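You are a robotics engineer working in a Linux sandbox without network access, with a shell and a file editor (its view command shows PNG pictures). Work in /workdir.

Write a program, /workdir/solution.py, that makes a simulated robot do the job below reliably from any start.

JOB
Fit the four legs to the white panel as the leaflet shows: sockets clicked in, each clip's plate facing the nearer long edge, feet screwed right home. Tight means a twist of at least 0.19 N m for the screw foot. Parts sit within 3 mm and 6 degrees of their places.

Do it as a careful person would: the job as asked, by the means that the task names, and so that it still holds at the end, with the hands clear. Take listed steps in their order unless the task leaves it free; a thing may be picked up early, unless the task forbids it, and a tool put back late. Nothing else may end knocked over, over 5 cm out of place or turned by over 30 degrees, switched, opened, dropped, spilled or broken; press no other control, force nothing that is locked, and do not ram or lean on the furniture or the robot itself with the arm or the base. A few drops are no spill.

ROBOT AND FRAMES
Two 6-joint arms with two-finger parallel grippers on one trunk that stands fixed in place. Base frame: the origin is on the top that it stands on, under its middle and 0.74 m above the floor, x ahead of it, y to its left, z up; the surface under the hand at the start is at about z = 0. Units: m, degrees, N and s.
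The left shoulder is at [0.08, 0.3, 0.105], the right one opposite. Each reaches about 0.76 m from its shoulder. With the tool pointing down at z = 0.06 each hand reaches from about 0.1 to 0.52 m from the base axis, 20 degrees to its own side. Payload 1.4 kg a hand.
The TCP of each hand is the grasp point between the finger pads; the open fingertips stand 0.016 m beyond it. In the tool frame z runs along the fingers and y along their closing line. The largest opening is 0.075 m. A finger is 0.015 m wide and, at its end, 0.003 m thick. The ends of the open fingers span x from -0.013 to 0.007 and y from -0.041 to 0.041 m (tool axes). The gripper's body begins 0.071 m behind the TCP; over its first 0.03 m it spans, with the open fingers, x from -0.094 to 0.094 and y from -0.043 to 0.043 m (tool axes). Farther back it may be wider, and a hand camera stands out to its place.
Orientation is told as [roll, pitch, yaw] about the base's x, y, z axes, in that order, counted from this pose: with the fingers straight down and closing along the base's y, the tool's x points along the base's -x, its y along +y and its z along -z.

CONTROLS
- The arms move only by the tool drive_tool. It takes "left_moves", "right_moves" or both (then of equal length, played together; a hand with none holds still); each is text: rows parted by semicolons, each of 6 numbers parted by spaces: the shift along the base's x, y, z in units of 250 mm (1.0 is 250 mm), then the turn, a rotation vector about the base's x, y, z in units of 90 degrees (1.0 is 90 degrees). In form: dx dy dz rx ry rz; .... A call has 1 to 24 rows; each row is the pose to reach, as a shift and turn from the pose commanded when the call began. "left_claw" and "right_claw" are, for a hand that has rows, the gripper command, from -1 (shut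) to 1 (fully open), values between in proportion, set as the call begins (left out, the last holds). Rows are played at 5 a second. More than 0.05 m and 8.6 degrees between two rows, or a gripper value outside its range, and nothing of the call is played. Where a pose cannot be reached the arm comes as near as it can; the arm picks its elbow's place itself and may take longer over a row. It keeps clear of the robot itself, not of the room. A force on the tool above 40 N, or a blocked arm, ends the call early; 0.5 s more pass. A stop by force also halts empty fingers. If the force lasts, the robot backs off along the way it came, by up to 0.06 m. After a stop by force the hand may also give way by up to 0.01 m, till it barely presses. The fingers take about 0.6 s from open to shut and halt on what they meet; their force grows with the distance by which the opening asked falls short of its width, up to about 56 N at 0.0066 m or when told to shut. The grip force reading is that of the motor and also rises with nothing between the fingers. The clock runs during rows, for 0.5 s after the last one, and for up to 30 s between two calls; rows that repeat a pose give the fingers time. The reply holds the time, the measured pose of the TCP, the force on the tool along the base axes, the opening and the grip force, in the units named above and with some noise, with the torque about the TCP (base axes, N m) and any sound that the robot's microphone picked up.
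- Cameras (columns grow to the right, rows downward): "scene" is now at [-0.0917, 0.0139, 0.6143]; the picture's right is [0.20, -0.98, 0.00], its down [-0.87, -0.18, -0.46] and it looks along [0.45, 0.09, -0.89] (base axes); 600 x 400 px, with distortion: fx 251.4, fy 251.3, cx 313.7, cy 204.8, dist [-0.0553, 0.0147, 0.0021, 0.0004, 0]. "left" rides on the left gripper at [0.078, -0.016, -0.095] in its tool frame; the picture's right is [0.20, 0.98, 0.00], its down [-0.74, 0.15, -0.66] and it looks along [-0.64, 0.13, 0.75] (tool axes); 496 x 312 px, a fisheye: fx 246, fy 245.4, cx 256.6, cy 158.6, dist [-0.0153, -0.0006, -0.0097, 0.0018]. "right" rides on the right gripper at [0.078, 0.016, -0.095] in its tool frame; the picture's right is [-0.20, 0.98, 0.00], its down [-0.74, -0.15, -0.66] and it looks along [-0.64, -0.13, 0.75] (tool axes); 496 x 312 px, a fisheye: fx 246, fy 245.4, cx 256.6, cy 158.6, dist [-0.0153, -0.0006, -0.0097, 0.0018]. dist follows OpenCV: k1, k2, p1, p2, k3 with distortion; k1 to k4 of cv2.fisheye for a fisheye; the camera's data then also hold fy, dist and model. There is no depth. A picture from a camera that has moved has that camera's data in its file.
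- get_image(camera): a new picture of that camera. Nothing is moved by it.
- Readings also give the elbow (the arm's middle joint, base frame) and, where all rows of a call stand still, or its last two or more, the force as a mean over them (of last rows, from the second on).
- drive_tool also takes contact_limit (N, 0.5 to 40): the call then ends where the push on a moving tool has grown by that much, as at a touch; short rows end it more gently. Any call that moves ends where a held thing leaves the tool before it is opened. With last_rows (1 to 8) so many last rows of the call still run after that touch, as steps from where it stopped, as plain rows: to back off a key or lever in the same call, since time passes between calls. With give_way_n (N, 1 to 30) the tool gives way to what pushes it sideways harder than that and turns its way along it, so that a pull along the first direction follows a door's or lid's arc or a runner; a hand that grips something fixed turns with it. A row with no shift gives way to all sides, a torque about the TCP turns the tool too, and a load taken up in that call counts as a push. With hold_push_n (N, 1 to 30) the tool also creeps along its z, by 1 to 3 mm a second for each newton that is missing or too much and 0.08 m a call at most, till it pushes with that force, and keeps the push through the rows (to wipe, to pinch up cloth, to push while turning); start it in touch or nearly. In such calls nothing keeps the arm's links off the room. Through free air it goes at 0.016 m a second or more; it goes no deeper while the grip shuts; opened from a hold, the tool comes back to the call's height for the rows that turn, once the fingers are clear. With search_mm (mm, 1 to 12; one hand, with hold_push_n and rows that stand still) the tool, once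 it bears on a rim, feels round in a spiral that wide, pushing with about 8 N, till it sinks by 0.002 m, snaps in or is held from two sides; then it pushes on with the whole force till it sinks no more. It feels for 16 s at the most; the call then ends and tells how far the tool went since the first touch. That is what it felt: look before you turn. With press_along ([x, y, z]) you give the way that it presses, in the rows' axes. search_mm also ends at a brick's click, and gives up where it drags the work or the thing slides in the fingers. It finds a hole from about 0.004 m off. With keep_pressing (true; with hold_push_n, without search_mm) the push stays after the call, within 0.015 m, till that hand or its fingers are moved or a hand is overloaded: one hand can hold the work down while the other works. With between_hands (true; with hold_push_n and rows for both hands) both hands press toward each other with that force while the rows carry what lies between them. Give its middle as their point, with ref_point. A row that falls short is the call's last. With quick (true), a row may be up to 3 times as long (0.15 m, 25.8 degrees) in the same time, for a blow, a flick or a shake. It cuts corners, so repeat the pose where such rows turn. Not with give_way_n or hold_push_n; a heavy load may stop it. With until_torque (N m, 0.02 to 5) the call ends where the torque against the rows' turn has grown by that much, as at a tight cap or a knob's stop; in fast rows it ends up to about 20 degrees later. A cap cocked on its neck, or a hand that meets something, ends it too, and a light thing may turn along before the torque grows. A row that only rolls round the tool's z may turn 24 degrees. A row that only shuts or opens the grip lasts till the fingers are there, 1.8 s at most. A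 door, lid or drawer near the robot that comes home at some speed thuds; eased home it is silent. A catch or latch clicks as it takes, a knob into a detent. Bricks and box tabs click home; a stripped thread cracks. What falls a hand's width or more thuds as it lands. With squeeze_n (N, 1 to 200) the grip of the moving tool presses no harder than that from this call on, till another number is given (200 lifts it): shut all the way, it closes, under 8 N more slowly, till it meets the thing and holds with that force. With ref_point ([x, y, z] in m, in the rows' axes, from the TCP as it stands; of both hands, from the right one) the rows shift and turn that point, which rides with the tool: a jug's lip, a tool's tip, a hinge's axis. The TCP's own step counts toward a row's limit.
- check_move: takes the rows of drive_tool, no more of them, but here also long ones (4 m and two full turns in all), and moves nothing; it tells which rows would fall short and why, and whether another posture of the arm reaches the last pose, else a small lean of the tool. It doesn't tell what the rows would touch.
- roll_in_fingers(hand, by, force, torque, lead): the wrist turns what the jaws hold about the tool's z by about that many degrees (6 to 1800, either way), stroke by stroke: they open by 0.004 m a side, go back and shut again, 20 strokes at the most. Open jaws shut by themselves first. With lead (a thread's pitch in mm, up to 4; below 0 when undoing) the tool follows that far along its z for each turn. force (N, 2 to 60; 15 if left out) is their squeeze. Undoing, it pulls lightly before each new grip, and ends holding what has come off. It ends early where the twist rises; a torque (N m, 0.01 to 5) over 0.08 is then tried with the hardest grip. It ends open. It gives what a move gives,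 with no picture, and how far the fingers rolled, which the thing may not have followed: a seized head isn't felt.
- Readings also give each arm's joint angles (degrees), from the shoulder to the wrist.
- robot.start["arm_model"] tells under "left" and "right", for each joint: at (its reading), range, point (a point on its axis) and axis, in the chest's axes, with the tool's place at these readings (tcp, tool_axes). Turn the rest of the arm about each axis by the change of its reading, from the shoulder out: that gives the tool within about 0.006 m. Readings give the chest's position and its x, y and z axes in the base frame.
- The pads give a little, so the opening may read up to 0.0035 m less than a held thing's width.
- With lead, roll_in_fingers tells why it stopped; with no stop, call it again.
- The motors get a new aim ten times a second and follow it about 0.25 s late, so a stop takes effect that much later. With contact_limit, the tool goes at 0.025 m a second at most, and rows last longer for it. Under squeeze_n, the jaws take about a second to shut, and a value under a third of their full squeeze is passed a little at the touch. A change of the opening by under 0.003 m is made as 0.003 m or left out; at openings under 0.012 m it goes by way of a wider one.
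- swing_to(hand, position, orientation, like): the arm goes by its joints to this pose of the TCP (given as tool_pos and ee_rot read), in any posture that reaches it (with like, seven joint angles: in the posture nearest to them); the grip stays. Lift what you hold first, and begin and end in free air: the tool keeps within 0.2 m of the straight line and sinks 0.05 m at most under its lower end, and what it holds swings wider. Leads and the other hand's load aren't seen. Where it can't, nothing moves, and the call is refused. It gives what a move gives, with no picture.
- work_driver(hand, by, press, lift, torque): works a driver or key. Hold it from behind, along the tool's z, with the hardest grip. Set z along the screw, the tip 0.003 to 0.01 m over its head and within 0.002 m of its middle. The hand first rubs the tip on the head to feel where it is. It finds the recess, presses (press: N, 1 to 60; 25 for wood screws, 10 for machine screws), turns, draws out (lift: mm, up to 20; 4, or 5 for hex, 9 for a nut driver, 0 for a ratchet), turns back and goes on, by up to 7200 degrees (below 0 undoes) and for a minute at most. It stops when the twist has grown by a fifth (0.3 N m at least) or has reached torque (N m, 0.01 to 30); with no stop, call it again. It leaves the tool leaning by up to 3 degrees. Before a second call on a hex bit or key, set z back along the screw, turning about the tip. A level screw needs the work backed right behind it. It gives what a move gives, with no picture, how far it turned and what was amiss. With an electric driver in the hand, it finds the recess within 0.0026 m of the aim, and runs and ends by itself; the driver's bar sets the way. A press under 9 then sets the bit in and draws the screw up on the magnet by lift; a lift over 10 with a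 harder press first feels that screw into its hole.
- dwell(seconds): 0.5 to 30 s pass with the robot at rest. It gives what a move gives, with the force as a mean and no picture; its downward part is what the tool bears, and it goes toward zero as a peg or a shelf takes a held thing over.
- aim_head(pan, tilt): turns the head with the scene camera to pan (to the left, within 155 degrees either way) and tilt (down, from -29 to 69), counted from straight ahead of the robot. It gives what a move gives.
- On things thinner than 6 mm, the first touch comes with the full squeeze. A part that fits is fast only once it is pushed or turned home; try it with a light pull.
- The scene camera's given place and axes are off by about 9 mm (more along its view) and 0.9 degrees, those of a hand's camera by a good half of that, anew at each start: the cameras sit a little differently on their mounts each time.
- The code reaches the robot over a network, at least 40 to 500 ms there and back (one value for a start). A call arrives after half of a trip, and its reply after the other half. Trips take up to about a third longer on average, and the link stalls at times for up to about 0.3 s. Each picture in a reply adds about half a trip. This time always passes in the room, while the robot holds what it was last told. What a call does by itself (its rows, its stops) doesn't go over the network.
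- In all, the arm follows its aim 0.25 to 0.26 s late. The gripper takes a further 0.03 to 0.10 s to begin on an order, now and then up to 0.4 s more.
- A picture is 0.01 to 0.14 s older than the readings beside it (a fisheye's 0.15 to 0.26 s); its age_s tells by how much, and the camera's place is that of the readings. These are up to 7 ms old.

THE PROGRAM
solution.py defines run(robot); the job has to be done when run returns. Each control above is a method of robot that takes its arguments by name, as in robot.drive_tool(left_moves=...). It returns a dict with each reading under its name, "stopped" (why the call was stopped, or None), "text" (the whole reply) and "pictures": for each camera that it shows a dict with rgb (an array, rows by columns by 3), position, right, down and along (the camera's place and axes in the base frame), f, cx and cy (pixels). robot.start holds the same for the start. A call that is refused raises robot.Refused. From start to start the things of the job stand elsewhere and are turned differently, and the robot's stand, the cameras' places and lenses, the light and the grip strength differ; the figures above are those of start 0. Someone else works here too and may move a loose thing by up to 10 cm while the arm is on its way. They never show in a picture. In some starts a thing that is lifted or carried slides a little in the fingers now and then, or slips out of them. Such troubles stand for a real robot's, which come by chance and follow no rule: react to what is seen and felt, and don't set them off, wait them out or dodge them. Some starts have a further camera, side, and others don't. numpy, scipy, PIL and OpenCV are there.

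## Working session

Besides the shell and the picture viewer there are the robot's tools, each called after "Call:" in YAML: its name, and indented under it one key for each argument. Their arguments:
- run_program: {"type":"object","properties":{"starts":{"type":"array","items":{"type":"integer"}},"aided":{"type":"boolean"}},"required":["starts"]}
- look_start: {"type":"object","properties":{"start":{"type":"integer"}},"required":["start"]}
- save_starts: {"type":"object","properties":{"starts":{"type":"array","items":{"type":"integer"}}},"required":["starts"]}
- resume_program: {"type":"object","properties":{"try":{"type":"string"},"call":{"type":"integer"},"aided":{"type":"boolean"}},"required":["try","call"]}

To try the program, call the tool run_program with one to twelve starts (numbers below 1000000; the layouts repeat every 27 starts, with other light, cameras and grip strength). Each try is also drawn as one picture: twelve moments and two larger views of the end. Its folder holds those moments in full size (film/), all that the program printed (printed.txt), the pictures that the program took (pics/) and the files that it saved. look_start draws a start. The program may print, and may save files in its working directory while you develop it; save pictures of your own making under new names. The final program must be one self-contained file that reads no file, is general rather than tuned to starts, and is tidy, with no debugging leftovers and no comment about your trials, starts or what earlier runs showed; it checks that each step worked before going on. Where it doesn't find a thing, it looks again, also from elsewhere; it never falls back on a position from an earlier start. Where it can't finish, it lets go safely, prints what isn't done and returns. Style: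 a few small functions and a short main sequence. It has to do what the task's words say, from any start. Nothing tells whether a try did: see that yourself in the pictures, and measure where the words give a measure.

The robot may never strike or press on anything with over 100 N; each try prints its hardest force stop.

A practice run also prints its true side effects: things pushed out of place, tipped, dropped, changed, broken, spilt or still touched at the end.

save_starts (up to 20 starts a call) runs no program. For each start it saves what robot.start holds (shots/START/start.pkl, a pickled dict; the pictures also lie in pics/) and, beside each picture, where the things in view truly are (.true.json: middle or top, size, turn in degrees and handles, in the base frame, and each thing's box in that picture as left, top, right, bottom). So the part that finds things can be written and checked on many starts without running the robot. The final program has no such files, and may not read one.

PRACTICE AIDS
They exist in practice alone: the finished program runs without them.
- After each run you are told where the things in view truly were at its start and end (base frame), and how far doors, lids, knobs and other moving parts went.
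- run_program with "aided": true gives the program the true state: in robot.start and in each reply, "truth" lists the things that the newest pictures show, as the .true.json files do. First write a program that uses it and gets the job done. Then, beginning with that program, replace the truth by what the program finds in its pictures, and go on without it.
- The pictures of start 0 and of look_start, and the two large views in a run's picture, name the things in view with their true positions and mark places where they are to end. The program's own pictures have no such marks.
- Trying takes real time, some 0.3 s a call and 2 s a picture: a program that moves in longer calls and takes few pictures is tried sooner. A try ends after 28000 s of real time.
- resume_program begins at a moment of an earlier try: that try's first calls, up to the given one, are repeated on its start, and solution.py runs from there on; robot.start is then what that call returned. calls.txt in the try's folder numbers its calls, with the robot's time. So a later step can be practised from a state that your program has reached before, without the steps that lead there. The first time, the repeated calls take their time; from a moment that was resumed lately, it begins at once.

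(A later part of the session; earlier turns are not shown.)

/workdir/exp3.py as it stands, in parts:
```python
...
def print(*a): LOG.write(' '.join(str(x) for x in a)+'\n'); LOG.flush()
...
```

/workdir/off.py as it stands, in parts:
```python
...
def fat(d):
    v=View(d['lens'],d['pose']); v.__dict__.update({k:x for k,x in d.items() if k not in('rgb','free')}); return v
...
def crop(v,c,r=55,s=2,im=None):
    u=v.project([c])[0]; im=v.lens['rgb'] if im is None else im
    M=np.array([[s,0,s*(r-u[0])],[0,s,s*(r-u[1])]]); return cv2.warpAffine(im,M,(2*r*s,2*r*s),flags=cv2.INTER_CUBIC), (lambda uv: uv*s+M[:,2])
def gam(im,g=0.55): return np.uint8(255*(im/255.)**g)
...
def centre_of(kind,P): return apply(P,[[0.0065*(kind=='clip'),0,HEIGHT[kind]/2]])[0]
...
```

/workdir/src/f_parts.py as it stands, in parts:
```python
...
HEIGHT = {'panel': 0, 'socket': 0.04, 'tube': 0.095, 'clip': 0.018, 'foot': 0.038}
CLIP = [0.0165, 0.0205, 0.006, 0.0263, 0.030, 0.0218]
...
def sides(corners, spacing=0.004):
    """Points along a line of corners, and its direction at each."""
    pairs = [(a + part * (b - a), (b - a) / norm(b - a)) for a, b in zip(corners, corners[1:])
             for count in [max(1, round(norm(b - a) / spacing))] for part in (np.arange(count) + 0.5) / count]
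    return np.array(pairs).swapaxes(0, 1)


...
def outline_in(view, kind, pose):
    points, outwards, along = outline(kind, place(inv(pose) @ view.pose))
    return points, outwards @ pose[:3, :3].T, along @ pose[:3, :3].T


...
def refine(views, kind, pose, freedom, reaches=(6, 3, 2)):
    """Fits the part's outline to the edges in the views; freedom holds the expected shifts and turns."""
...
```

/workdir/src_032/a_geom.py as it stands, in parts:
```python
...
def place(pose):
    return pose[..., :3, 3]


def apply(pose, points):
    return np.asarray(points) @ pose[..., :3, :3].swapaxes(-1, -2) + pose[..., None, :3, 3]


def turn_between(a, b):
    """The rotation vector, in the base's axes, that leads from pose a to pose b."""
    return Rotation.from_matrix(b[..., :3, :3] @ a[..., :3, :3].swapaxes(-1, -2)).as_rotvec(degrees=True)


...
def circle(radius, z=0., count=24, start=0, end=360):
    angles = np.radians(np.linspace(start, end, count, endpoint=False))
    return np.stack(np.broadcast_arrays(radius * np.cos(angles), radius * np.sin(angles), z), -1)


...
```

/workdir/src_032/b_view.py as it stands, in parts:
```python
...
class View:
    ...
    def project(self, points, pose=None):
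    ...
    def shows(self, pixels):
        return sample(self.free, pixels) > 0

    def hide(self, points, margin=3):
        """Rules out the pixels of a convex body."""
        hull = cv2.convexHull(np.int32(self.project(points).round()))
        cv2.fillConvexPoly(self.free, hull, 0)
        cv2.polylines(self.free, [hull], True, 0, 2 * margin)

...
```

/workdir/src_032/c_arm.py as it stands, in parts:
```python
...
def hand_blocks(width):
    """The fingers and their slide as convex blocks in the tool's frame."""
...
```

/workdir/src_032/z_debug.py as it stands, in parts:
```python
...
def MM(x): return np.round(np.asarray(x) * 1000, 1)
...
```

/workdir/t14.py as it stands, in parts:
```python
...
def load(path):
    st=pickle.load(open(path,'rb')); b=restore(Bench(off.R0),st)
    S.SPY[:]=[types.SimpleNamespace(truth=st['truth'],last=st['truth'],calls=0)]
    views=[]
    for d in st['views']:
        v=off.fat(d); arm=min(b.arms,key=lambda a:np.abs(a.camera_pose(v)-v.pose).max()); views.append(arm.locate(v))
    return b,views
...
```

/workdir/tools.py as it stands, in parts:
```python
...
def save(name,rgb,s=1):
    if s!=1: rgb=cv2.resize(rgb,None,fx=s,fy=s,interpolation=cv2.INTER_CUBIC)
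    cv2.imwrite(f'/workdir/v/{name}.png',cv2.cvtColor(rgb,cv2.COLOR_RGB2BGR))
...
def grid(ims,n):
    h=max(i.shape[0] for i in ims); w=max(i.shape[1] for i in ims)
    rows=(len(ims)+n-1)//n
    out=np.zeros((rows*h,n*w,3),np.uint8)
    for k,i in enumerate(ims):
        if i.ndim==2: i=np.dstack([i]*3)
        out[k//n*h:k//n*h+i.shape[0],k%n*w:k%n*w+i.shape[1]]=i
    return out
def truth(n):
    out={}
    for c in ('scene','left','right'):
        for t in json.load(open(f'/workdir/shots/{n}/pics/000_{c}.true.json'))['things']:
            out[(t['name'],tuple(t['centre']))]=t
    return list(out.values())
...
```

```bash
cd /workdir && cat off.py tools.py; cat t40.py t43.py; for s in 27 55 83 112 142 206 267; do echo == $s; awk '/ move /{k=$3} k=="clip" && (/ load /||/ move /||/ look /||/mouth/||/under/)' runs/038_start$s/log.txt | awk '/ move /{n=0; print substr($0,1,60)} / look /{l=$0} / load /{n++; if(n==1) print l; if (n<=2) print} /under/{print}' | cut -c1-150 | head -48; done | head -150
```

```text
import solution as S, numpy as np, pickle, tools, cv2
from solution import *
S.DEBUG=print
def fat(d):
    v=View(d['lens'],d['pose']); v.__dict__.update({k:x for k,x in d.items() if k not in('rgb','free')}); return v
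class R0:
    start=tools.load(0)
def arm_of(side): return Arm(R0,side)
def data(run):
    D=pickle.load(open(f'runs/{run}/data.pkl','rb')); A={}
    for h,c in D['cal'].items():
        a=A[h]=arm_of(h); a.offsets,a.sag,a.base,a.mount=c
    D['arms']=A
    for k in('close','survey'):
        D[k]=[A[d['who']].locate(fat(d)) if d['who'] in A else fat(d) for d in D[k]]
    return D
def crop(v,c,r=55,s=2,im=None):
    u=v.project([c])[0]; im=v.lens['rgb'] if im is None else im
    M=np.array([[s,0,s*(r-u[0])],[0,s,s*(r-u[1])]]); return cv2.warpAffine(im,M,(2*r*s,2*r*s),flags=cv2.INTER_CUBIC), (lambda uv: uv*s+M[:,2])
def gam(im,g=0.55): return np.uint8(255*(im/255.)**g)
def tilt_of(P): return np.degrees(np.arccos(np.clip(P[2,2],-1,1)))
def centre_of(kind,P): return apply(P,[[0.0065*(kind=='clip'),0,HEIGHT[kind]/2]])[0]
def drawfit(v,kind,P,r=55,s=2):
    im,f=crop(v,centre_of(kind,P),r,s); im=gam(im,0.7)
    pts=outline_in(v,kind,P)[0]
    for u in f(v.project(apply(P,pts))): cv2.circle(im,tuple(np.int32(u.round())),1,(255,0,0),-1)
    return im
def groups(D):
    G={}
    for v in D['close']: G.setdefault(tuple(v.truth['centre']),[]).append(v)
    return [(KIND[g[0].truth['name']],g[0].truth,g) for g in G.values()]
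import pickle, cv2, numpy as np, json
def load(n): return pickle.load(open(f'/workdir/shots/{n}/start.pkl','rb'))
def save(name,rgb,s=1):
    if s!=1: rgb=cv2.resize(rgb,None,fx=s,fy=s,interpolation=cv2.INTER_CUBIC)
    cv2.imwrite(f'/workdir/v/{name}.png',cv2.cvtColor(rgb,cv2.COLOR_RGB2BGR))
def rd(p): return cv2.cvtColor(cv2.imread(p),cv2.COLOR_BGR2RGB)
def grid(ims,n):
    h=max(i.shape[0] for i in ims); w=max(i.shape[1] for i in ims)
    rows=(len(ims)+n-1)//n
    out=np.zeros((rows*h,n*w,3),np.uint8)
    for k,i in enumerate(ims):
        if i.ndim==2: i=np.dstack([i]*3)
        out[k//n*h:k//n*h+i.shape[0],k%n*w:k%n*w+i.shape[1]]=i
    return out
def truth(n):
    out={}
    for c in ('scene','left','right'):
        for t in json.load(open(f'/workdir/shots/{n}/pics/000_{c}.true.json'))['things']:
            out[(t['name'],tuple(t['centre']))]=t
    return list(out.values())
def lpic(path):
    p=json.load(open(path+'.json')); p={k:(np.array(v) if isinstance(v,list) else v) for k,v in p.items()}; p['rgb']=rd(path+'.png'); return p
from off import *
ims=[]
for run,c in (('032_start0',328),('032_start4',310)):
    D=pickle.load(open(f'runs/{run}/shot_{c}_pick.pkl','rb'))
    for d in D['views'][::2]:
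        v=fat(d); im=gam(v.lens['rgb'],0.7).copy()
        pts=outline_in(v,D['kind'],D['pose'])[0]
        for u in v.project(apply(D['pose'],pts)): cv2.circle(im,tuple(np.int32(u.round())),1,(255,0,0),-1)
        ims.append(cv2.resize(im,None,fx=1.5,fy=1.5))
    print(D['pose'].round(3)); print([ (t['name'],t['centre'],t.get('size')) for t in D['truth']])
tools.save('a',tools.grid(ims,2))
from off import *
ims=[]
D=pickle.load(open('runs/032_start12/shot_806_lost.pkl','rb'))
print([(t['name'],t['centre'],t['yaw']) for t in D['truth'] if 'clip' in t['name']])
ims.append(D['views'][0]['lens']['rgb'])
D=pickle.load(open('runs/032_start12/survey_900.pkl','rb'))
print([(t['name'],t['centre'],t['yaw']) for t in D['truth'] if 'clip' in t['name']])
c=np.array([0.056,-0.124,0.009])
for v in best_views([fat(d) for d in D['views']],c): ims.append(v.lens['rgb'])
tools.save('a',tools.grid(ims,2),1.4)
== 27
618 move clip leg 3 risk 1.735 left [ 0.269  -0.0939  0.0343
628   look 0.8895 [ 0.262 -0.093  0.035] tilt 1 yaw 178.8 | ok off [3 2 0] tilt 0 yaw -180
638   load 0.511 [0.  0.8 0.8] [-0.6  0.8 -0.4] 40.3 [ 0.262 -0.09   0.08 ] tilt 0 yaw 179.5 | ok off [4 2 0] tilt 0 yaw -179
643   load 0.5603 [-0.4 -0.2  0.1] [ 0.2 -0.3  0.3] 40.3 [0.268 0.252 0.147] tilt 0 yaw -176.3 | ok off [11  3 -1] tilt 0 yaw -174
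643   under [0.275 0.253 0.07 ] tilt 0 | ok off [10  3  0] tilt 0 yaw -117
674 move clip leg 2 risk 1.937 right [ 0.2695 -0.1693  0.034
685   look 0.8497 [ 0.265 -0.168  0.035] tilt 1 yaw -171.3 | ok off [3 3 0] tilt 0 yaw -170
695   load 0.5998 [-0.1  1.3 -0. ] [-0.1  0.4  0.2] 39.7 [ 0.265 -0.168  0.08 ] tilt 1 yaw -171.2 | ok off [4 3 1] tilt 0 yaw -170
700   load 0.5474 [-0.5 -0.2  0.5] [0.6 0.4 0. ] 39.7 [0.265 0.051 0.143] tilt 1 yaw -176.3 | ok off [7 3 0] tilt 1 yaw -175
700   under [0.272 0.053 0.07 ] tilt 0 | ok off [7 3 0] tilt 0 yaw 30
732 move clip leg None risk 4.868 right [ 0.2652 -0.2441  0.
742   look 0.891 [ 0.261 -0.242  0.035] tilt 1 yaw 179.0 | ok off [2 3 0] tilt 0 yaw -180
754   load 0.6303 [-0.1  1.4  1.3] [ 0.3 -0.  -1.9] 40.3 [ 0.261 -0.24   0.08 ] tilt 1 yaw -179.3 | ok off [3 3 0] tilt 0 yaw -178
757   load 0.6154 [ 0.5 -1.6 -0.4] [-0.3  0.3  0.3] 40.3 [ 0.27  -0.104  0.08 ] tilt 1 yaw -90.8 | ok off [4 3 0] tilt 1 yaw -90
772 move clip leg 1 risk 1.536 left [ 0.269  -0.0929  0.0345
783   look 0.8481 [ 0.267 -0.103  0.035] tilt 0 yaw -90.7 | ok off [2 0 0] tilt 0 yaw -89
797   load 0.5955 [-0.1  0.4 -1.4] [0.3 0.7 0.2] 40 [ 0.268 -0.104  0.083] tilt 1 yaw -91.1 | ok off [2 0 1] tilt 0 yaw -89
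802   load 0.4841 [-0.1  0.5 -0.5] [ 0.4 -0.2  0.3] 40 [0.42  0.251 0.147] tilt 1 yaw 3.8 | ok off [8 0 0] tilt 1 yaw 7
802   under [0.415 0.251 0.071] tilt 0 | ok off [10  0  0] tilt 0 yaw 32
856 move clip leg None risk 7.021 right [ 0.285  -0.3377  0.
867   look 0.8578 [ 0.288 -0.333  0.038] tilt 9 yaw 82.5 | ok off [1 0 0] tilt 9 yaw 84
882   load 0.6869 [0.9 1.7 0.2] [-0.1 -0.7 -1.8] 40.3 [ 0.288 -0.332  0.084] tilt 9 yaw 84.3 | ok off [1 1 0] tilt 9 yaw 85
886   load 0.5855 [-2.4 -2.2  0.2] [ 1.  -0.1  0.8] 40.3 [ 0.276 -0.172  0.083] tilt 2 yaw -91.4 | ok off [3 2 0] tilt 1 yaw -90
899 move clip leg 0 risk 2.392 left [ 0.2718 -0.1669  0.0397
910   look 0.8436 [ 0.267 -0.178  0.035] tilt 0 yaw -84.9 | ok off [1 0 0] tilt 0 yaw -83
920   load 0.5071 [ 1.5  0.9 -2.8] [0.4 0.8 1.2] 39.7 [ 0.266 -0.177  0.081] tilt 1 yaw -86.2 | ok off [0 4 3] tilt 0 yaw -83
924   load 0.5279 [ 0.4 -0.3 -0.5] [1.  0.2 0.4] 39.7 [0.416 0.049 0.146] tilt 1 yaw 3.0 | ok off [ 2 -2  1] tilt 1 yaw 7
924   under [0.412 0.05  0.071] tilt 0 | ok off [7 0 0] tilt 0 yaw 70
1285 move clip leg 0 risk 2.492 left [ 0.2788 -0.1753  0.038
1296   look 0.8275 [ 0.283 -0.181  0.039] tilt 9 yaw -56.4 | ok off [2 1 0] tilt 9 yaw -55
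1309   load 0.4784 [ 0.2 -0.1 -2.2] [-1.1  0.9 -1.1] 39.7 [ 0.282 -0.181  0.09 ] tilt 9 yaw -54.8 | ok off [1 1 1] tilt 8 yaw -56
1314   load 0.379 [ 3.  -1.3 -4.1] [ 1.2  1.  -1. ] 39.7 [0.413 0.048 0.149] tilt 2 yaw 4.1 | ok off [ 1 -3  2] tilt 1 yaw 3
1314   under [0.411 0.051 0.07 ] tilt 0 | ok off [ 6  1 -1] tilt 0 yaw 70
1664 move clip leg 0 risk 3.018 left [ 0.2812 -0.1928  0.037
1675   look 0.8078 [ 0.281 -0.2    0.038] tilt 7 yaw -89.6 | ok off [1 0 0] tilt 7 yaw -87
1686   load 0.4949 [-1.1  0.8  0.5] [0.4 0.1 1. ] 39.7 [ 0.281 -0.2    0.081] tilt 7 yaw -90.6 | ok off [0 0 0] tilt 7 yaw -88
1691   load 0.4332 [-0.4  0.  -1.1] [-0.9  1.5 -0.5] 39.7 [0.418 0.05  0.149] tilt 1 yaw 5.1 | ok off [6 0 1] tilt 1 yaw 6
1691   under [0.412 0.051 0.07 ] tilt 0 | ok off [ 7  1 -1] tilt 0 yaw 70
== 55
556 move clip leg 1 risk 1.16 left [ 0.2894 -0.0967  0.0356]
566   look 0.8437 [ 0.292 -0.1    0.035] tilt 1 yaw -39.2 | ok off [6 3 0] tilt 0 yaw -39
576   load 0.5131 [-0.5 -0.1  0.5] [ 0.1 -0.8 -0.6] 40.3 [ 0.293 -0.101  0.083] tilt 1 yaw -38.6 | ok off [6 2 0] tilt 0 yaw -40
581   load 0.4346 [-1.6  1.   1.5] [-0.1 -1.7  1.8] 40.3 [0.368 0.305 0.145] tilt 2 yaw 3.5 | ok off [ 6  4 -1] tilt 0 yaw 4
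581   under [0.36  0.303 0.071] tilt 0 | ok off [5 3 0] tilt 1 yaw 100
657 move clip leg 2 risk 2.179 left [ 0.2211 -0.0424  0.0366
667   look 0.9016 [ 0.215 -0.043  0.035] tilt 1 yaw -179.9 | ok off [6 2 0] tilt 0 yaw -180
678   load 0.6618 [ 1.3  0.1 -0.6] [-0.6  0.8 -2.1] 39.4 [ 0.214 -0.04   0.08 ] tilt 0 yaw -177.7 | ok off [6 2 0] tilt 0 yaw -178
683   load 0.5298 [-0.4  0.3  0.4] [-0.1  0.3  0.2] 39.4 [0.214 0.103 0.146] tilt 1 yaw -175.2 | ok off [6 3 0] tilt 0 yaw -175
683   under [0.222 0.102 0.071] tilt 0 | ok off [7 3 0] tilt 0 yaw 158
711 move clip leg None risk 5.32 right [ 0.2406 -0.2     0.0
722   look 0.8307 [ 0.234 -0.2    0.041] tilt 7 yaw 178.2 | ok off [6 2 2] tilt 9 yaw 178
733   load 0.4821 [ 1.1  1.6 -0.6] [ 0.2  1.5 -1.9] 40.1 [ 0.233 -0.198  0.086] tilt 9 yaw -180.0 | ok off [6 3 2] tilt 9 yaw -180
736   load 0.6186 [-1.4  0.3 -0.5] [-0.4 -0.6  0. ] 40.1 [ 0.222 -0.046  0.084] tilt 1 yaw -120.8 | ok off [5 2 1] tilt 1 yaw -121
750 move clip leg 0 risk 2.155 left [ 0.2212 -0.0434  0.0364
762   look 0.882 [ 0.218 -0.05   0.035] tilt 0 yaw -120.2 | ok off [6 1 0] tilt 0 yaw -120
774   load 0.5739 [-0.7 -0.2  0.1] [0.  0.3 0.4] 40.1 [ 0.219 -0.05   0.081] tilt 0 yaw -120.5 | ok off [6 2 0] tilt 0 yaw -120
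779   load 0.6532 [ 0.8  0.8 -0.2] [-0.5 -0.3 -0.3] 40.1 [0.366 0.105 0.147] tilt 1 yaw 5.6 | ok off [ 5  4 -1] tilt 1 yaw 6
779   under [0.361 0.103 0.071] tilt 0 | ok off [6 3 0] tilt 1 yaw -173
815 move clip leg None risk 7.217 left [ 0.2217 -0.1199  0.0
825   look 0.864 [ 0.216 -0.119  0.034] tilt 1 yaw 175.4 | ok off [ 7  3 -1] tilt 0 yaw 175
840   load 0.6606 [ 1.2  0.4 -1.4] [ 0.   0.7 -0.8] 39.5 [ 0.214 -0.12   0.082] tilt 1 yaw 176.0 | ok off [6 2 0] tilt 0 yaw 176
843   load 0.6869 [-0.7 -0.3  0.3] [-0.2 -0.4  0.3] 39.5 [ 0.217 -0.037  0.078] tilt 1 yaw 120.2 | ok off [6 2 0] tilt 1 yaw 120
857 move clip leg 3 risk 2.994 left [ 0.2218 -0.043   0.0348
867   look 0.8751 [ 0.218 -0.036  0.035] tilt 1 yaw 119.6 | ok off [5 3 0] tilt 0 yaw 119
877   load 0.5664 [-0.5 -0.   1.3] [ 0.4 -0.1 -0.4] 39.7 [ 0.218 -0.034  0.08 ] tilt 1 yaw 119.9 | ok off [6 2 0] tilt 0 yaw 121
882   load 0.298 [-2.8  1.   1.8] [ 3.7 -0.5 -0.6] 39.7 [0.215 0.305 0.146] tilt 4 yaw -175.7 | ok off [ 7  6 -1] tilt 1 yaw -174
882   under [0.221 0.303 0.071] tilt 0 | ok off [6 3 0] tilt 0 yaw 40
1265 move clip leg 3 risk 2.92 left [ 0.2222 -0.0424  0.0346
1276   look 0.8756 [ 0.219 -0.036  0.035] tilt 0 yaw 101.5 | ok off [5 2 0] tilt 0 yaw 101
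1286   load 0.5461 [-0.7  0.4  0.4] [-0.1 -0.6 -0.2] 39.8 [ 0.219 -0.035  0.08 ] tilt 1 yaw 101.7 | ok off [5 2 0] tilt 0 yaw 101
1291   load 0.2923 [-3.6  1.5  2.1] [ 3.3 -1.3  0.4] 39.8 [0.216 0.306 0.146] tilt 3 yaw -176.2 | ok off [ 6  7 -1] tilt 1 yaw -176
1291   under [0.221 0.303 0.071] tilt 0 | ok off [6 4 0] tilt 0 yaw 43
1649 move clip leg 3 risk 2.918 left [ 0.2192 -0.0351  0.038
1660   look 0.8627 [ 0.217 -0.029  0.038] tilt 8 yaw 97.2 | ok off [6 3 0] tilt 7 yaw 97
1673   load 0.6121 [ 0.3 -0.4 -0.2] [ 0.5 -0.2  0.1] 39.7 [ 0.217 -0.029  0.084] tilt 8 yaw 96.9 | ok off [5 3 1] tilt 7 yaw 97
1678   load 0.3642 [-2.2  1.1  2.6] [-0.9 -0.1  0. ] 39.7 [0.215 0.305 0.146] tilt 1 yaw -174.1 | ok off [ 6  4 -1] tilt 0 yaw -175
1678   under [0.22  0.303 0.071] tilt 0 | ok off [5 3 0] tilt 0 yaw 38
== 83
612 move clip leg 2 risk 1.49 right [ 0.2702 -0.1533  0.0398
623   look 0.8637 [ 0.265 -0.158  0.04 ] tilt 11 yaw -137.2 | ok off [-17  -4   1] tilt 11 yaw -137
638   load 0.5056 [-0.3 -0.9 -0. ] [ 0.3 -0.5  0.7] 40.3 [ 0.265 -0.159  0.085] tilt 11 yaw -138.0 | ok off [-17  -4   2] tilt 11 yaw -138
643   load 0.5135 [-0.5 -1.2  1.1] [0.5 1.4 0.3] 40.3 [ 0.243 -0.005  0.144] tilt 2 yaw -175.7 | ok off [-15  -4   0] tilt 1 yaw -175
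643   under [ 0.25  -0.005  0.07 ] tilt 0 | ok off [-15  -4   0] tilt 1 yaw 122
704 move clip leg 0 risk 8.954 right [ 0.2478 -0.2985  0.037
714   look 0.8802 [ 0.24  -0.298  0.04 ] tilt 1 yaw 179.5 | ok off [-19  -3   5] tilt 0 yaw -180
725   load 0.6452 [ 0.3 -1.9 -0.1] [-0.7 -0.8  1.2] 39.5 [ 0.239 -0.299  0.086] tilt 1 yaw 178.2 | ok off [-19  -2   6] tilt 0 yaw 178
731   load 0.5714 [-1.8  1.4 -0.5] [1.  0.7 0.9] 39.5 [ 0.393 -0.005  0.145] tilt 1 yaw 4.4 | ok off [-14  -2   3] tilt 1 yaw 5
731   under [ 0.389 -0.004  0.07 ] tilt 0 | ok off [-16  -3   0] tilt 1 yaw 148
1002 move clip leg None risk 12.08 right [ 0.2484 -0.2234  0
1013   look 0.8745 [ 0.242 -0.224  0.037] tilt 1 yaw 179.7 | ok off [-17  -4   2] tilt 0 yaw -180
1026   load 0.5077 [-0.3 -1.7 -0.3] [0.2 0.9 0.7] 40.3 [ 0.241 -0.224  0.082] tilt 0 yaw 179.0 | ok off [-17  -3   3] tilt 0 yaw 179
1029   load 0.2348 [ 0.6 -0.2 -1.2] [-0.8 -1.  -1.2] 39.9 [ 0.132 -0.085  0.059] tilt 2 yaw -89.4 | ok off [-12  -2   3] tilt 4 yaw -95
1043 move clip leg 1 risk 3.309 left [ 0.1297 -0.0803  0.011
1055   look 0.8339 [ 0.125 -0.088  0.01 ] tilt 1 yaw -97.1 | ok off [-17  -3   1] tilt 0 yaw -96
1065   load 0.4412 [ 0.5 -0.3 -1.3] [ 0.1 -0.  -0.4] 40.3 [ 0.124 -0.087  0.056] tilt 1 yaw -96.8 | ok off [-17  -2   2] tilt 0 yaw -95
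1070   load 0.2879 [ 1.5  2.2 -1.2] [0.7 0.  0. ] 39.9 [0.394 0.199 0.146] tilt 1 yaw 4.5 | ok off [-16  -2   2] tilt 3 yaw 10
1070   under [0.391 0.198 0.07 ] tilt 0 | ok off [-12  -3   0] tilt 2 yaw 120
1315 move clip leg None risk 12.5 right [ 0.2193 -0.368   0.
1326   look 0.8741 [ 0.225 -0.37   0.042] tilt 8 yaw -24.9 | ok off [-18  -3   4] tilt 9 yaw -24
1336   load 0.3569 [-0.8 -1.7 -0.2] [1.2 1.4 0.4] 40.6 [ 0.223 -0.371  0.088] tilt 6 yaw -25.3 | ok off [-18  -2   5] tilt 10 yaw -21
1339   load 0.3765 [ 1.6  1.5 -1.2] [-0.4  0.8 -2.6] 40.6 [ 0.129 -0.074  0.057] tilt 1 yaw 92.1 | ok off [-14  -4   3] tilt 6 yaw 93
1353 move clip leg 3 risk 3.196 left [ 0.129  -0.0808  0.011
1366   look 0.8818 [ 0.126 -0.075  0.01 ] tilt 1 yaw 91.8 | ok off [-17  -3   0] tilt 0 yaw 92
1382   load 0.6155 [-0.2  0.  -0.6] [ 0.3 -0.6  0.8] 40.3 [ 0.126 -0.075  0.054] tilt 1 yaw 90.9 | ok off [-16  -2   1] tilt 0 yaw 91
1387   load 0.6396 [0.7 0.2 0.4] [0.1 0.4 0.8] 40.3 [0.244 0.197 0.146] tilt 0 yaw -176.0 | ok off [-14  -2   0] tilt 1 yaw -175
1387   under [0.252 0.198 0.071] tilt 0 | ok off [-14  -2   0] tilt 1 yaw 63
== 112
577 move clip leg 1 risk 1.068 left [ 0.2897 -0.0417  0.0342
587   look 0.8762 [ 0.293 -0.044  0.035] tilt 1 yaw -37.9 | ok off [16  4  0] tilt 0 yaw -38
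603   load 0.6353 [ 0.3 -0.3 -1.3] [-0.   0.2 -0.7] 40.3 [ 0.292 -0.044  0.083] tilt 1 yaw -37.3 | ok off [15  5  0] tilt 0 yaw -37
608   load 0.4405 [-1.1  0.4  1.3] [ 0.6 -1.2  0.5] 40.3 [0.375 0.306 0.145] tilt 1 yaw 5.0 | ok off [13  5  1] tilt 1 yaw 5
608   under [0.369 0.306 0.071] tilt 0 | ok off [13  6  0] tilt 1 yaw 48
638 move clip leg 0 risk 1.915 left [ 0.2701 -0.1237  0.0364
648   look 0.8539 [ 0.271 -0.129  0.035] tilt 1 yaw -87.9 | ok off [18  4  0] tilt 0 yaw -88
665   load 0.5741 [-0.  -0.1 -0.9] [1.5 0.8 2.9] 39.5 [ 0.271 -0.128  0.081] tilt 1 yaw -91.1 | ok off [16  4  1] tilt 0 yaw -90
670   load 0.3637 [ 2.7 -0.4 -4.2] [ 1.  -2.7  0.7] 39.5 [0.372 0.104 0.151] tilt 3 yaw 4.6 | ok off [11  3  3] tilt 0 yaw 7
670   under [0.371 0.106 0.071] tilt 0 | ok off [16  6  0] tilt 0 yaw 151
1036 move clip leg 0 risk 1.93 left [ 0.2792 -0.1352  0.035 
1047   look 0.8638 [ 0.279 -0.139  0.035] tilt 0 yaw -83.6 | ok off [18  4  0] tilt 0 yaw -84
1063   load 0.5932 [-0.5 -0.6  0.2] [0.7 1.  1.8] 39.5 [ 0.279 -0.141  0.082] tilt 1 yaw -85.7 | ok off [16  4  0] tilt 0 yaw -86
1068   load 0.5823 [ 0.3  1.1 -0.8] [-0.1 -0.4 -0. ] 39.5 [0.374 0.109 0.144] tilt 1 yaw 5.9 | ok off [15  5  0] tilt 1 yaw 6
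1068   under [0.372 0.106 0.071] tilt 0 | ok off [16  6  0] tilt 0 yaw 153
1121 move clip leg 2 risk 5.197 right [ 0.2333 -0.1923  0.03
1132   look 0.7672 [ 0.226 -0.192  0.038] tilt 1 yaw -178.7 | ok off [17  3  4] tilt 0 yaw -180
1144   load 0.5201 [ 0.7  0.8 -0.3] [ 0.4  2.5 -0.6] 39.5 [ 0.226 -0.191  0.084] tilt 1 yaw -178.3 | ok off [17  3  3] tilt 0 yaw -179
1149   load 0.4243 [-1.2 -0.2 -0.1] [ 1.5 -2.4  3.2] 39.2 [0.225 0.103 0.143] tilt 2 yaw -177.9 | ok off [14  2  0] tilt 3 yaw -179
1149   under [0.231 0.102 0.07 ] tilt 0 | ok off [16  3 -1] tilt 0 yaw -139
1188 move clip leg None risk 7.609 right [ 0.2139 -0.2551  0
1198   look 0.8714 [ 0.218 -0.26   0.043] tilt 8 yaw -46.8 | ok off [19  2  4] tilt 9 yaw -47
1210   load 0.6726 [-1.3 -0.3  0.6] [-0.7 -1.  -0.6] 39.5 [ 0.219 -0.262  0.089] tilt 9 yaw -46.3 | ok off [19  1  4] tilt 9 yaw -47
1213   load 0.5281 [-1.1  1.3 -1. ] [ 0.5  1.1 -0.3] 39.5 [ 0.27  -0.119  0.08 ] tilt 2 yaw 59.7 | ok off [18  3  2] tilt 1 yaw 59
1228 move clip leg 3 risk 3.253 left [ 0.2714 -0.1231  0.037
1239   look 0.8562 [ 0.274 -0.116  0.034] tilt 1 yaw 59.5 | ok off [18  4 -1] tilt 0 yaw 59
1255   load 0.5976 [-2.   1.   1.4] [-1.  -0.6 -0.3] 39.9 [ 0.275 -0.119  0.077] tilt 1 yaw 60.0 | ok off [18  2 -1] tilt 0 yaw 59
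1260   load 0.242 [-3.3  1.3  3.5] [ 3.5 -0.9  3. ] 39.9 [0.225 0.307 0.145] tilt 3 yaw -178.1 | ok off [17  9 -2] tilt 1 yaw -176
1260   under [0.228 0.305 0.071] tilt 0 | ok off [13  5  0] tilt 0 yaw -21
== 142
577 move clip leg 1 risk 1.366 left [ 0.249  -0.0155  0.0374
587   look 0.8545 [ 0.254 -0.016  0.038] tilt 8 yaw -4.7 | ok off [-15  -2   0] tilt 9 yaw -5
603   load 0.5911 [-0.8  0.9 -0.8] [-0.9 -0.   0.2] 40.3 [ 0.254 -0.017  0.086] tilt 9 yaw -4.8 | ok off [-15  -2   1] tilt 8 yaw -4
608   load 0.6483 [ 0.9 -0.4 -0.7] [ 0.3  0.6 -1. ] 40.3 [0.4   0.347 0.148] tilt 1 yaw 5.6 | ok off [-12  -3   2] tilt 2 yaw 6
608   under [0.394 0.347 0.071] tilt 0 | ok off [-11  -3   0] tilt 0 yaw 134
672 move clip leg 0 risk 2.232 left [ 0.3206 -0.2262  0.0364
682   look 0.7069 [ 0.32  -0.23   0.035] tilt 0 yaw -84.3 | ok off [-16  -2   0] tilt 0 yaw -83
699   load 0.5662 [-0.  -0.7 -1. ] [-1.1  0.9 -1.6] 39.8 [ 0.32  -0.229  0.078] tilt 1 yaw -82.4 | ok off [-16  -2   0] tilt 0 yaw -83
704   load 0.4999 [ 0.4  1.3 -1.1] [-0.5  0.4 -0.1] 39.8 [0.397 0.149 0.147] tilt 1 yaw 5.1 | ok off [-14  -3   2] tilt 1 yaw 4
704   under [0.393 0.149 0.07 ] tilt 0 | ok off [-11  -2  -1] tilt 1 yaw 131
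== 206
649 move clip leg 2 risk 1.669 right [ 0.2725 -0.2206  0.035
```

```bash
cd /workdir && cat > t50.py <<'E'
from off import *
import sys
S.DEBUG=lambda *a,**k:None
ims=[]
for spec in sys.argv[1:]:
    s,c=spec.split(':')
    D=pickle.load(open(f'runs/038_start{s}/shot_{c}_load.pkl','rb'))
    v=fat(D['views'][0]); 
    for b in hand_blocks(v.width): v.hide(apply(v.tool,b))
    v.over_wood=False
    P,sc=refine([v],'clip',D['pose'],[0.0025]*3+[2,2,2])
    im,f=crop(v,centre_of('clip',D['pose']),85,3); im=gam(im,0.7); raw=im.copy()
    for Q,col in((D['pose'],(0,255,0)),(P,(255,0,0))):
        pts=outline_in(v,'clip',Q)[0]; px=v.project(apply(Q,pts))
        for u,ok in zip(f(px),v.shows(px)): cv2.circle(im,tuple(np.int32(u.round())),2 if ok else 0,col,-1)
    ims+=[im]
tools.save('a',tools.grid(ims,3))
E
python t50.py 112:665 112:670 112:1260 27:920 27:1314 55:882
```

```text
(no output)
```

View /workdir/v/a.png

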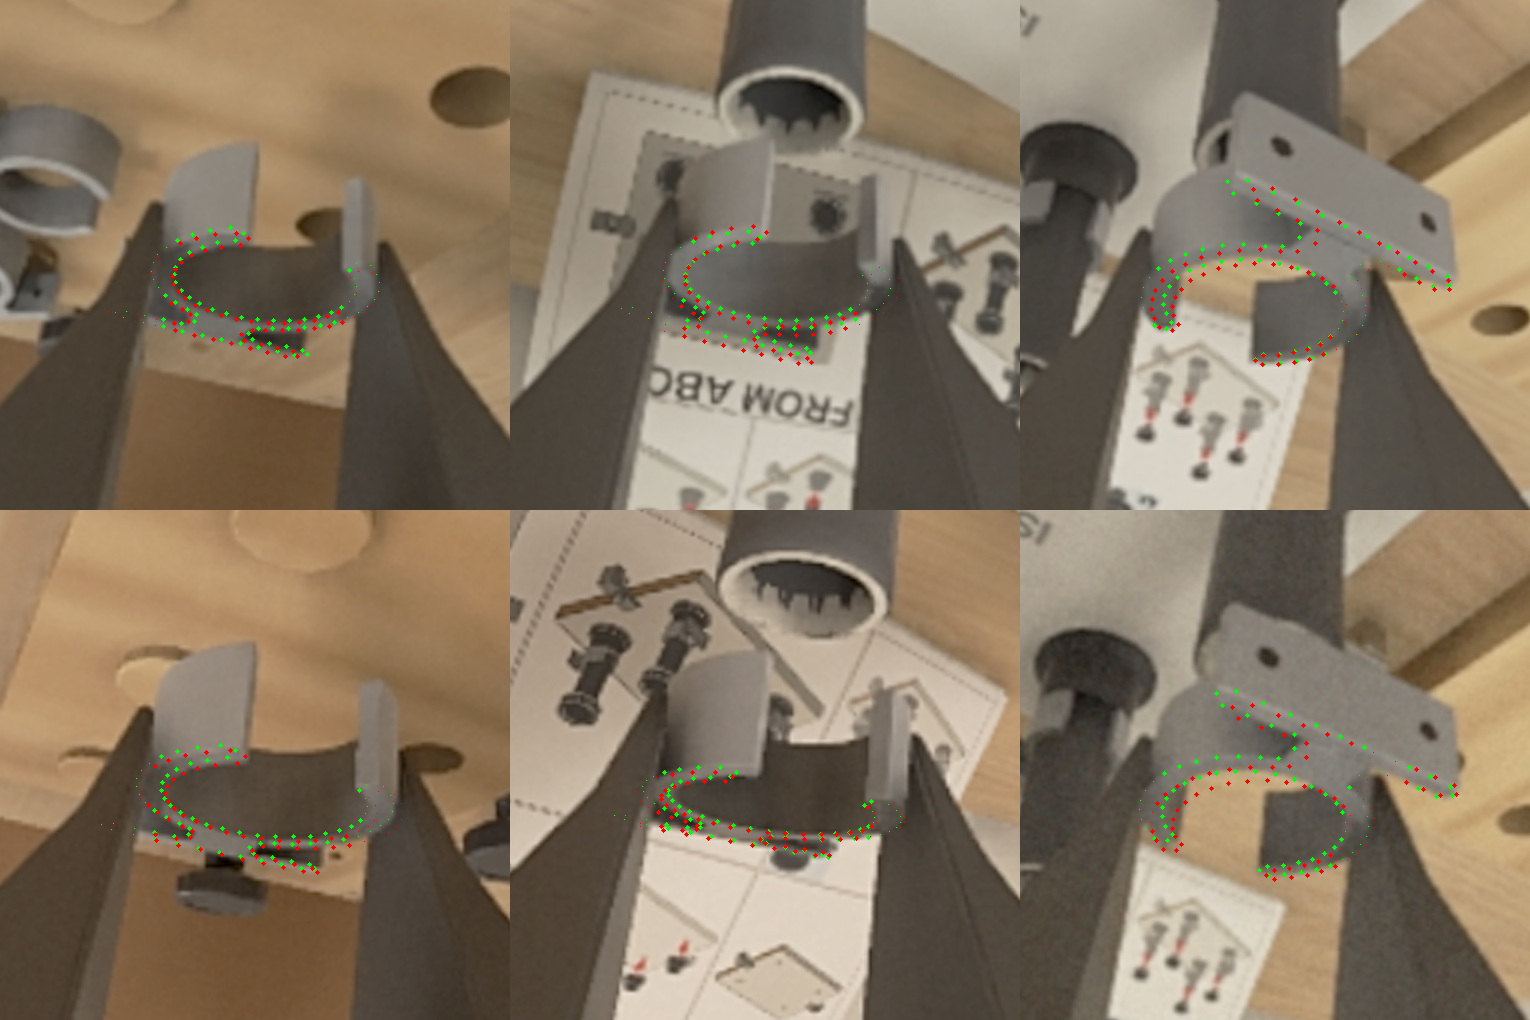

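```bash
cd /workdir && cat > t51.py <<'E'
from off import *
import sys, glob, re
S.DEBUG=lambda *a,**k:None
old_outline=S.outline
def clip_edges(eye, walls=True):
    inner, outer, neck, back, front, half = CLIP; top=HEIGHT['clip']
    corners = np.vstack([circle(inner, 0, 14, 0, 158), circle(outer, 0, 14, 147, 12),
                         [[x, y, 0] for x, y in [(outer, neck), (back, neck), (back, half), (front, half), (front, 0)]]])
    points, along = sides(corners)
    rim = np.array([points, np.cross(along, [0, 0, 1]), along])
    edges=[rim + [[[0,0,top]],[[0,0,0]],[[0,0,0]]], rim]
    for c in corners[[13,14,-3,-2]]:
        p,a=sides(np.array([c,c+[0,0,top]]),0.002)
        edges.append(np.array([p,np.cross(a,p-eye),a]))
    edges=np.concatenate(edges,1); edges=np.concatenate([edges,edges*[1,-1,1]],1)
    edges[1,edges[2,:,2]>0.5]=np.cross([0,0,1],edges[0,edges[2,:,2]>0.5]-eye)
    poly=np.float32(np.vstack([corners,corners[::-1]*[1,-1,1]])[:,:2]*1000)
    p=edges[0]; rays=p[:,None]+np.linspace(0.02,1,16)[:,None]*((eye-p)*((top-p[:,2])/(eye[2]-p[:,2]))[:,None])[:,None]
    vis=np.array([all(cv2.pointPolygonTest(poly,tuple(q),True)<0.1 for q in (r[:,:2]*1000).tolist()) for r in rays])
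    return edges[:,vis]
def new_outline(kind,eye):
    return clip_edges(eye) if kind=='clip' else old_outline(kind,eye)
def load(path,mask):
    D=pickle.load(open(path,'rb')); v=fat(D['views'][0]); v.over_wood=False
    if mask:
        for b in hand_blocks(v.width): v.hide(apply(v.tool,b))
    return D,v
if __name__=='__main__':
    S.outline=new_outline
    ims=[]
    for spec in sys.argv[1:]:
        s,c=spec.split(':')
        D,v=load(f'runs/038_start{s}/shot_{c}_load.pkl',False)
        P,sc=refine([v],'clip',D['pose'],[0.0025]*3+[2,2,2]); print(spec,sc,MM(place(P)-place(D['pose'])),turn_between(D['pose'],P))
        im,f=crop(v,centre_of('clip',D['pose']),64,4); im=gam(im,0.7); raw=im.copy()
        for Q,col in((P,(255,0,0)),):
            pts=outline_in(v,'clip',Q)[0]; px=v.project(apply(Q,pts))
            for u,ok in zip(f(px),v.shows(px)): cv2.circle(im,tuple(np.int32(u.round())),1 if ok else 0,col,-1)
        ims+=[im]
    tools.save('a',tools.grid(ims,3))
E
python t51.py 112:665 112:670 112:1260 27:920 27:1314 55:882
```

```text
112:665 0.5062979315940663 [ 1.3 -4.1 -1.2] [-0.608  -0.0072 -4.5132]
112:670 0.40334900460094314 [ 2.3  1.1 -1.3] [-0.2022 -3.5536 -2.6968]
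112:1260 0.5079170437430949 [-0.3 -0.9  0.6] [-0.7478 -1.0425 -1.4695]
27:920 0.4460198199447814 [ 1.4 -2.3 -0.3] [-0.3433 -0.0589 -3.2492]
27:1314 0.44214856610224623 [ 4.   1.8 -1.2] [-0.4233 -1.7683 -5.6083]
55:882 0.4419632632651605 [-0.3 -0.1  0.7] [ 0.476  -0.7108  1.0774]
```

View /workdir/v/a.png

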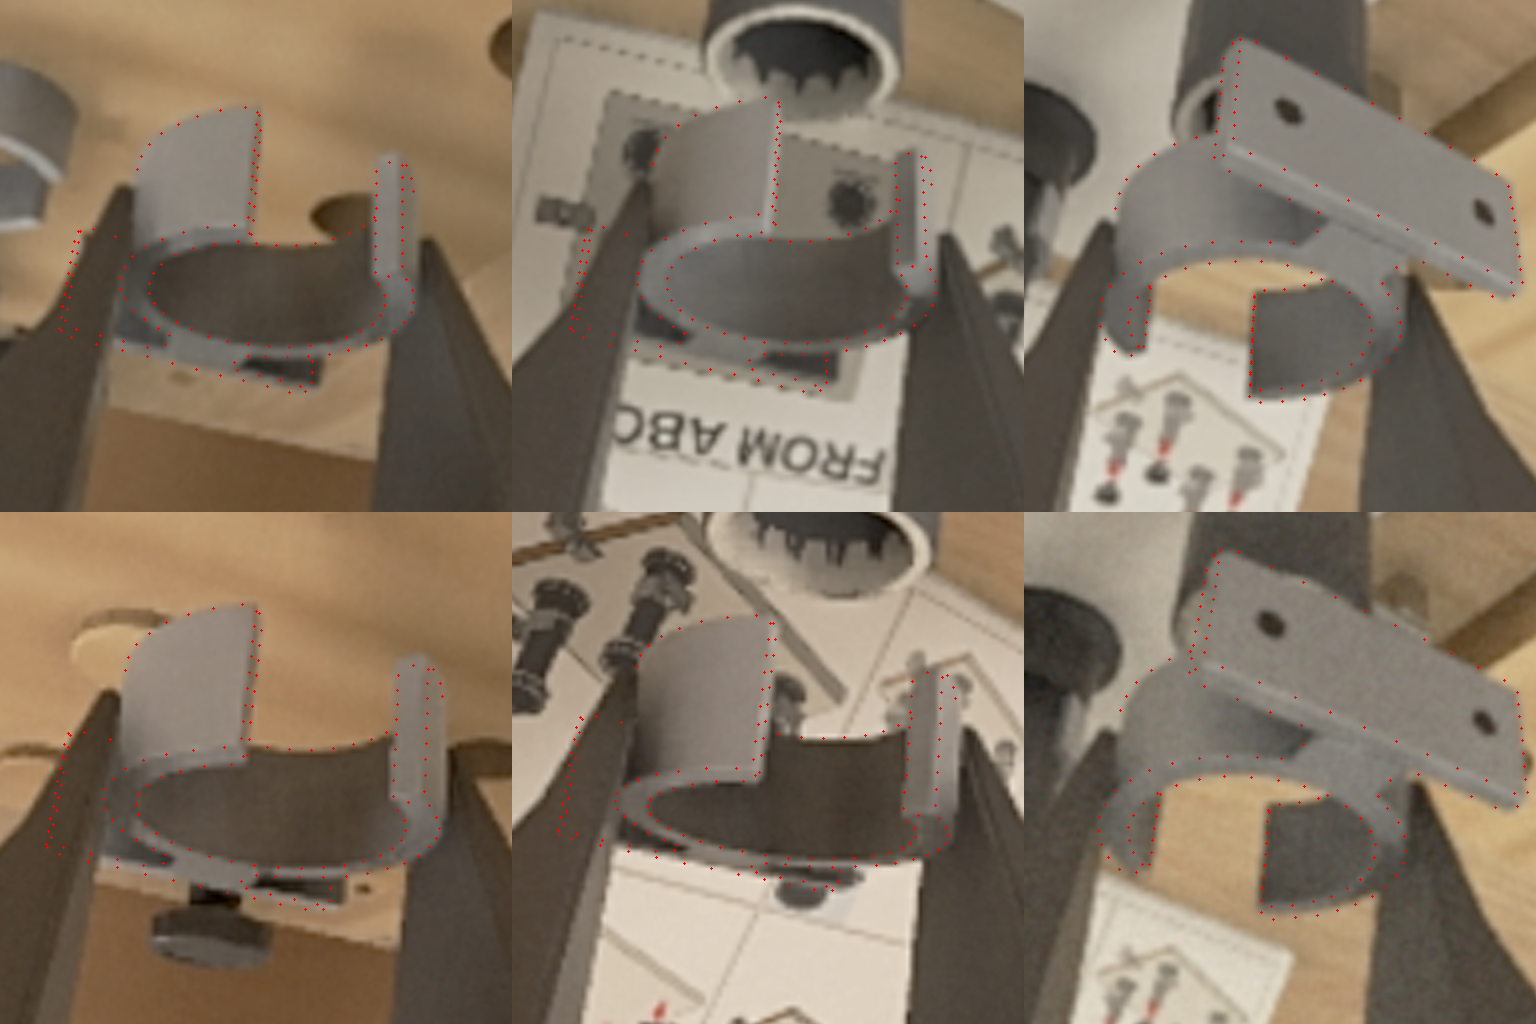

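```bash
cd /workdir && python - <<'E'
import tools
for t in tools.truth(0): 
    if 'clip' in t['name']: print(t)
from off import *
import t51
ims=[]
for spec in '112:665 112:1255 27:1686 27:695 55:677 83:1382'.split():
    s,c=spec.split(':')
    import glob
    f=sorted(glob.glob(f'runs/038_start{s}/shot_*_load.pkl'),key=lambda p:abs(int(p.split('shot_')[1].split('_')[0])-int(c)))[0]
    D,v=t51.load(f,False)
    im,f=crop(v,centre_of('clip',D['pose']),51,5); 
    im=np.float32(im); im=np.uint8(np.clip((im-30)*2,0,255)); ims.append(im)
tools.save('a',tools.grid(ims,3))
E
```

```text
{'name': 'plinth clip', 'centre': [0.259, -0.095, 0.035], 'size': [0.044, 0.048, 0.018], 'yaw': -90.0, 'tilt': 0, 'foot_top_z': [0.026, 0.044], 'box': [426, -69, 470, -34]}
{'name': 'plinth clip', 'centre': [0.262, -0.171, 0.035], 'size': [0.044, 0.048, 0.018], 'yaw': -80.0, 'tilt': 0, 'foot_top_z': [0.026, 0.044], 'box': [343, -100, 433, -40]}
{'name': 'plinth clip', 'centre': [0.259, -0.245, 0.035], 'size': [0.044, 0.048, 0.018], 'yaw': -90.0, 'tilt': 0, 'foot_top_z': [0.026, 0.044], 'box': [239, -109, 327, -60]}
{'name': 'plinth clip', 'centre': [0.287, -0.333, 0.038], 'size': [0.044, 0.048, 0.018], 'yaw': 174.0, 'tilt': 9, 'foot_top_z': [0.026, 0.051], 'box': [116, -72, 216, 6]}
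```

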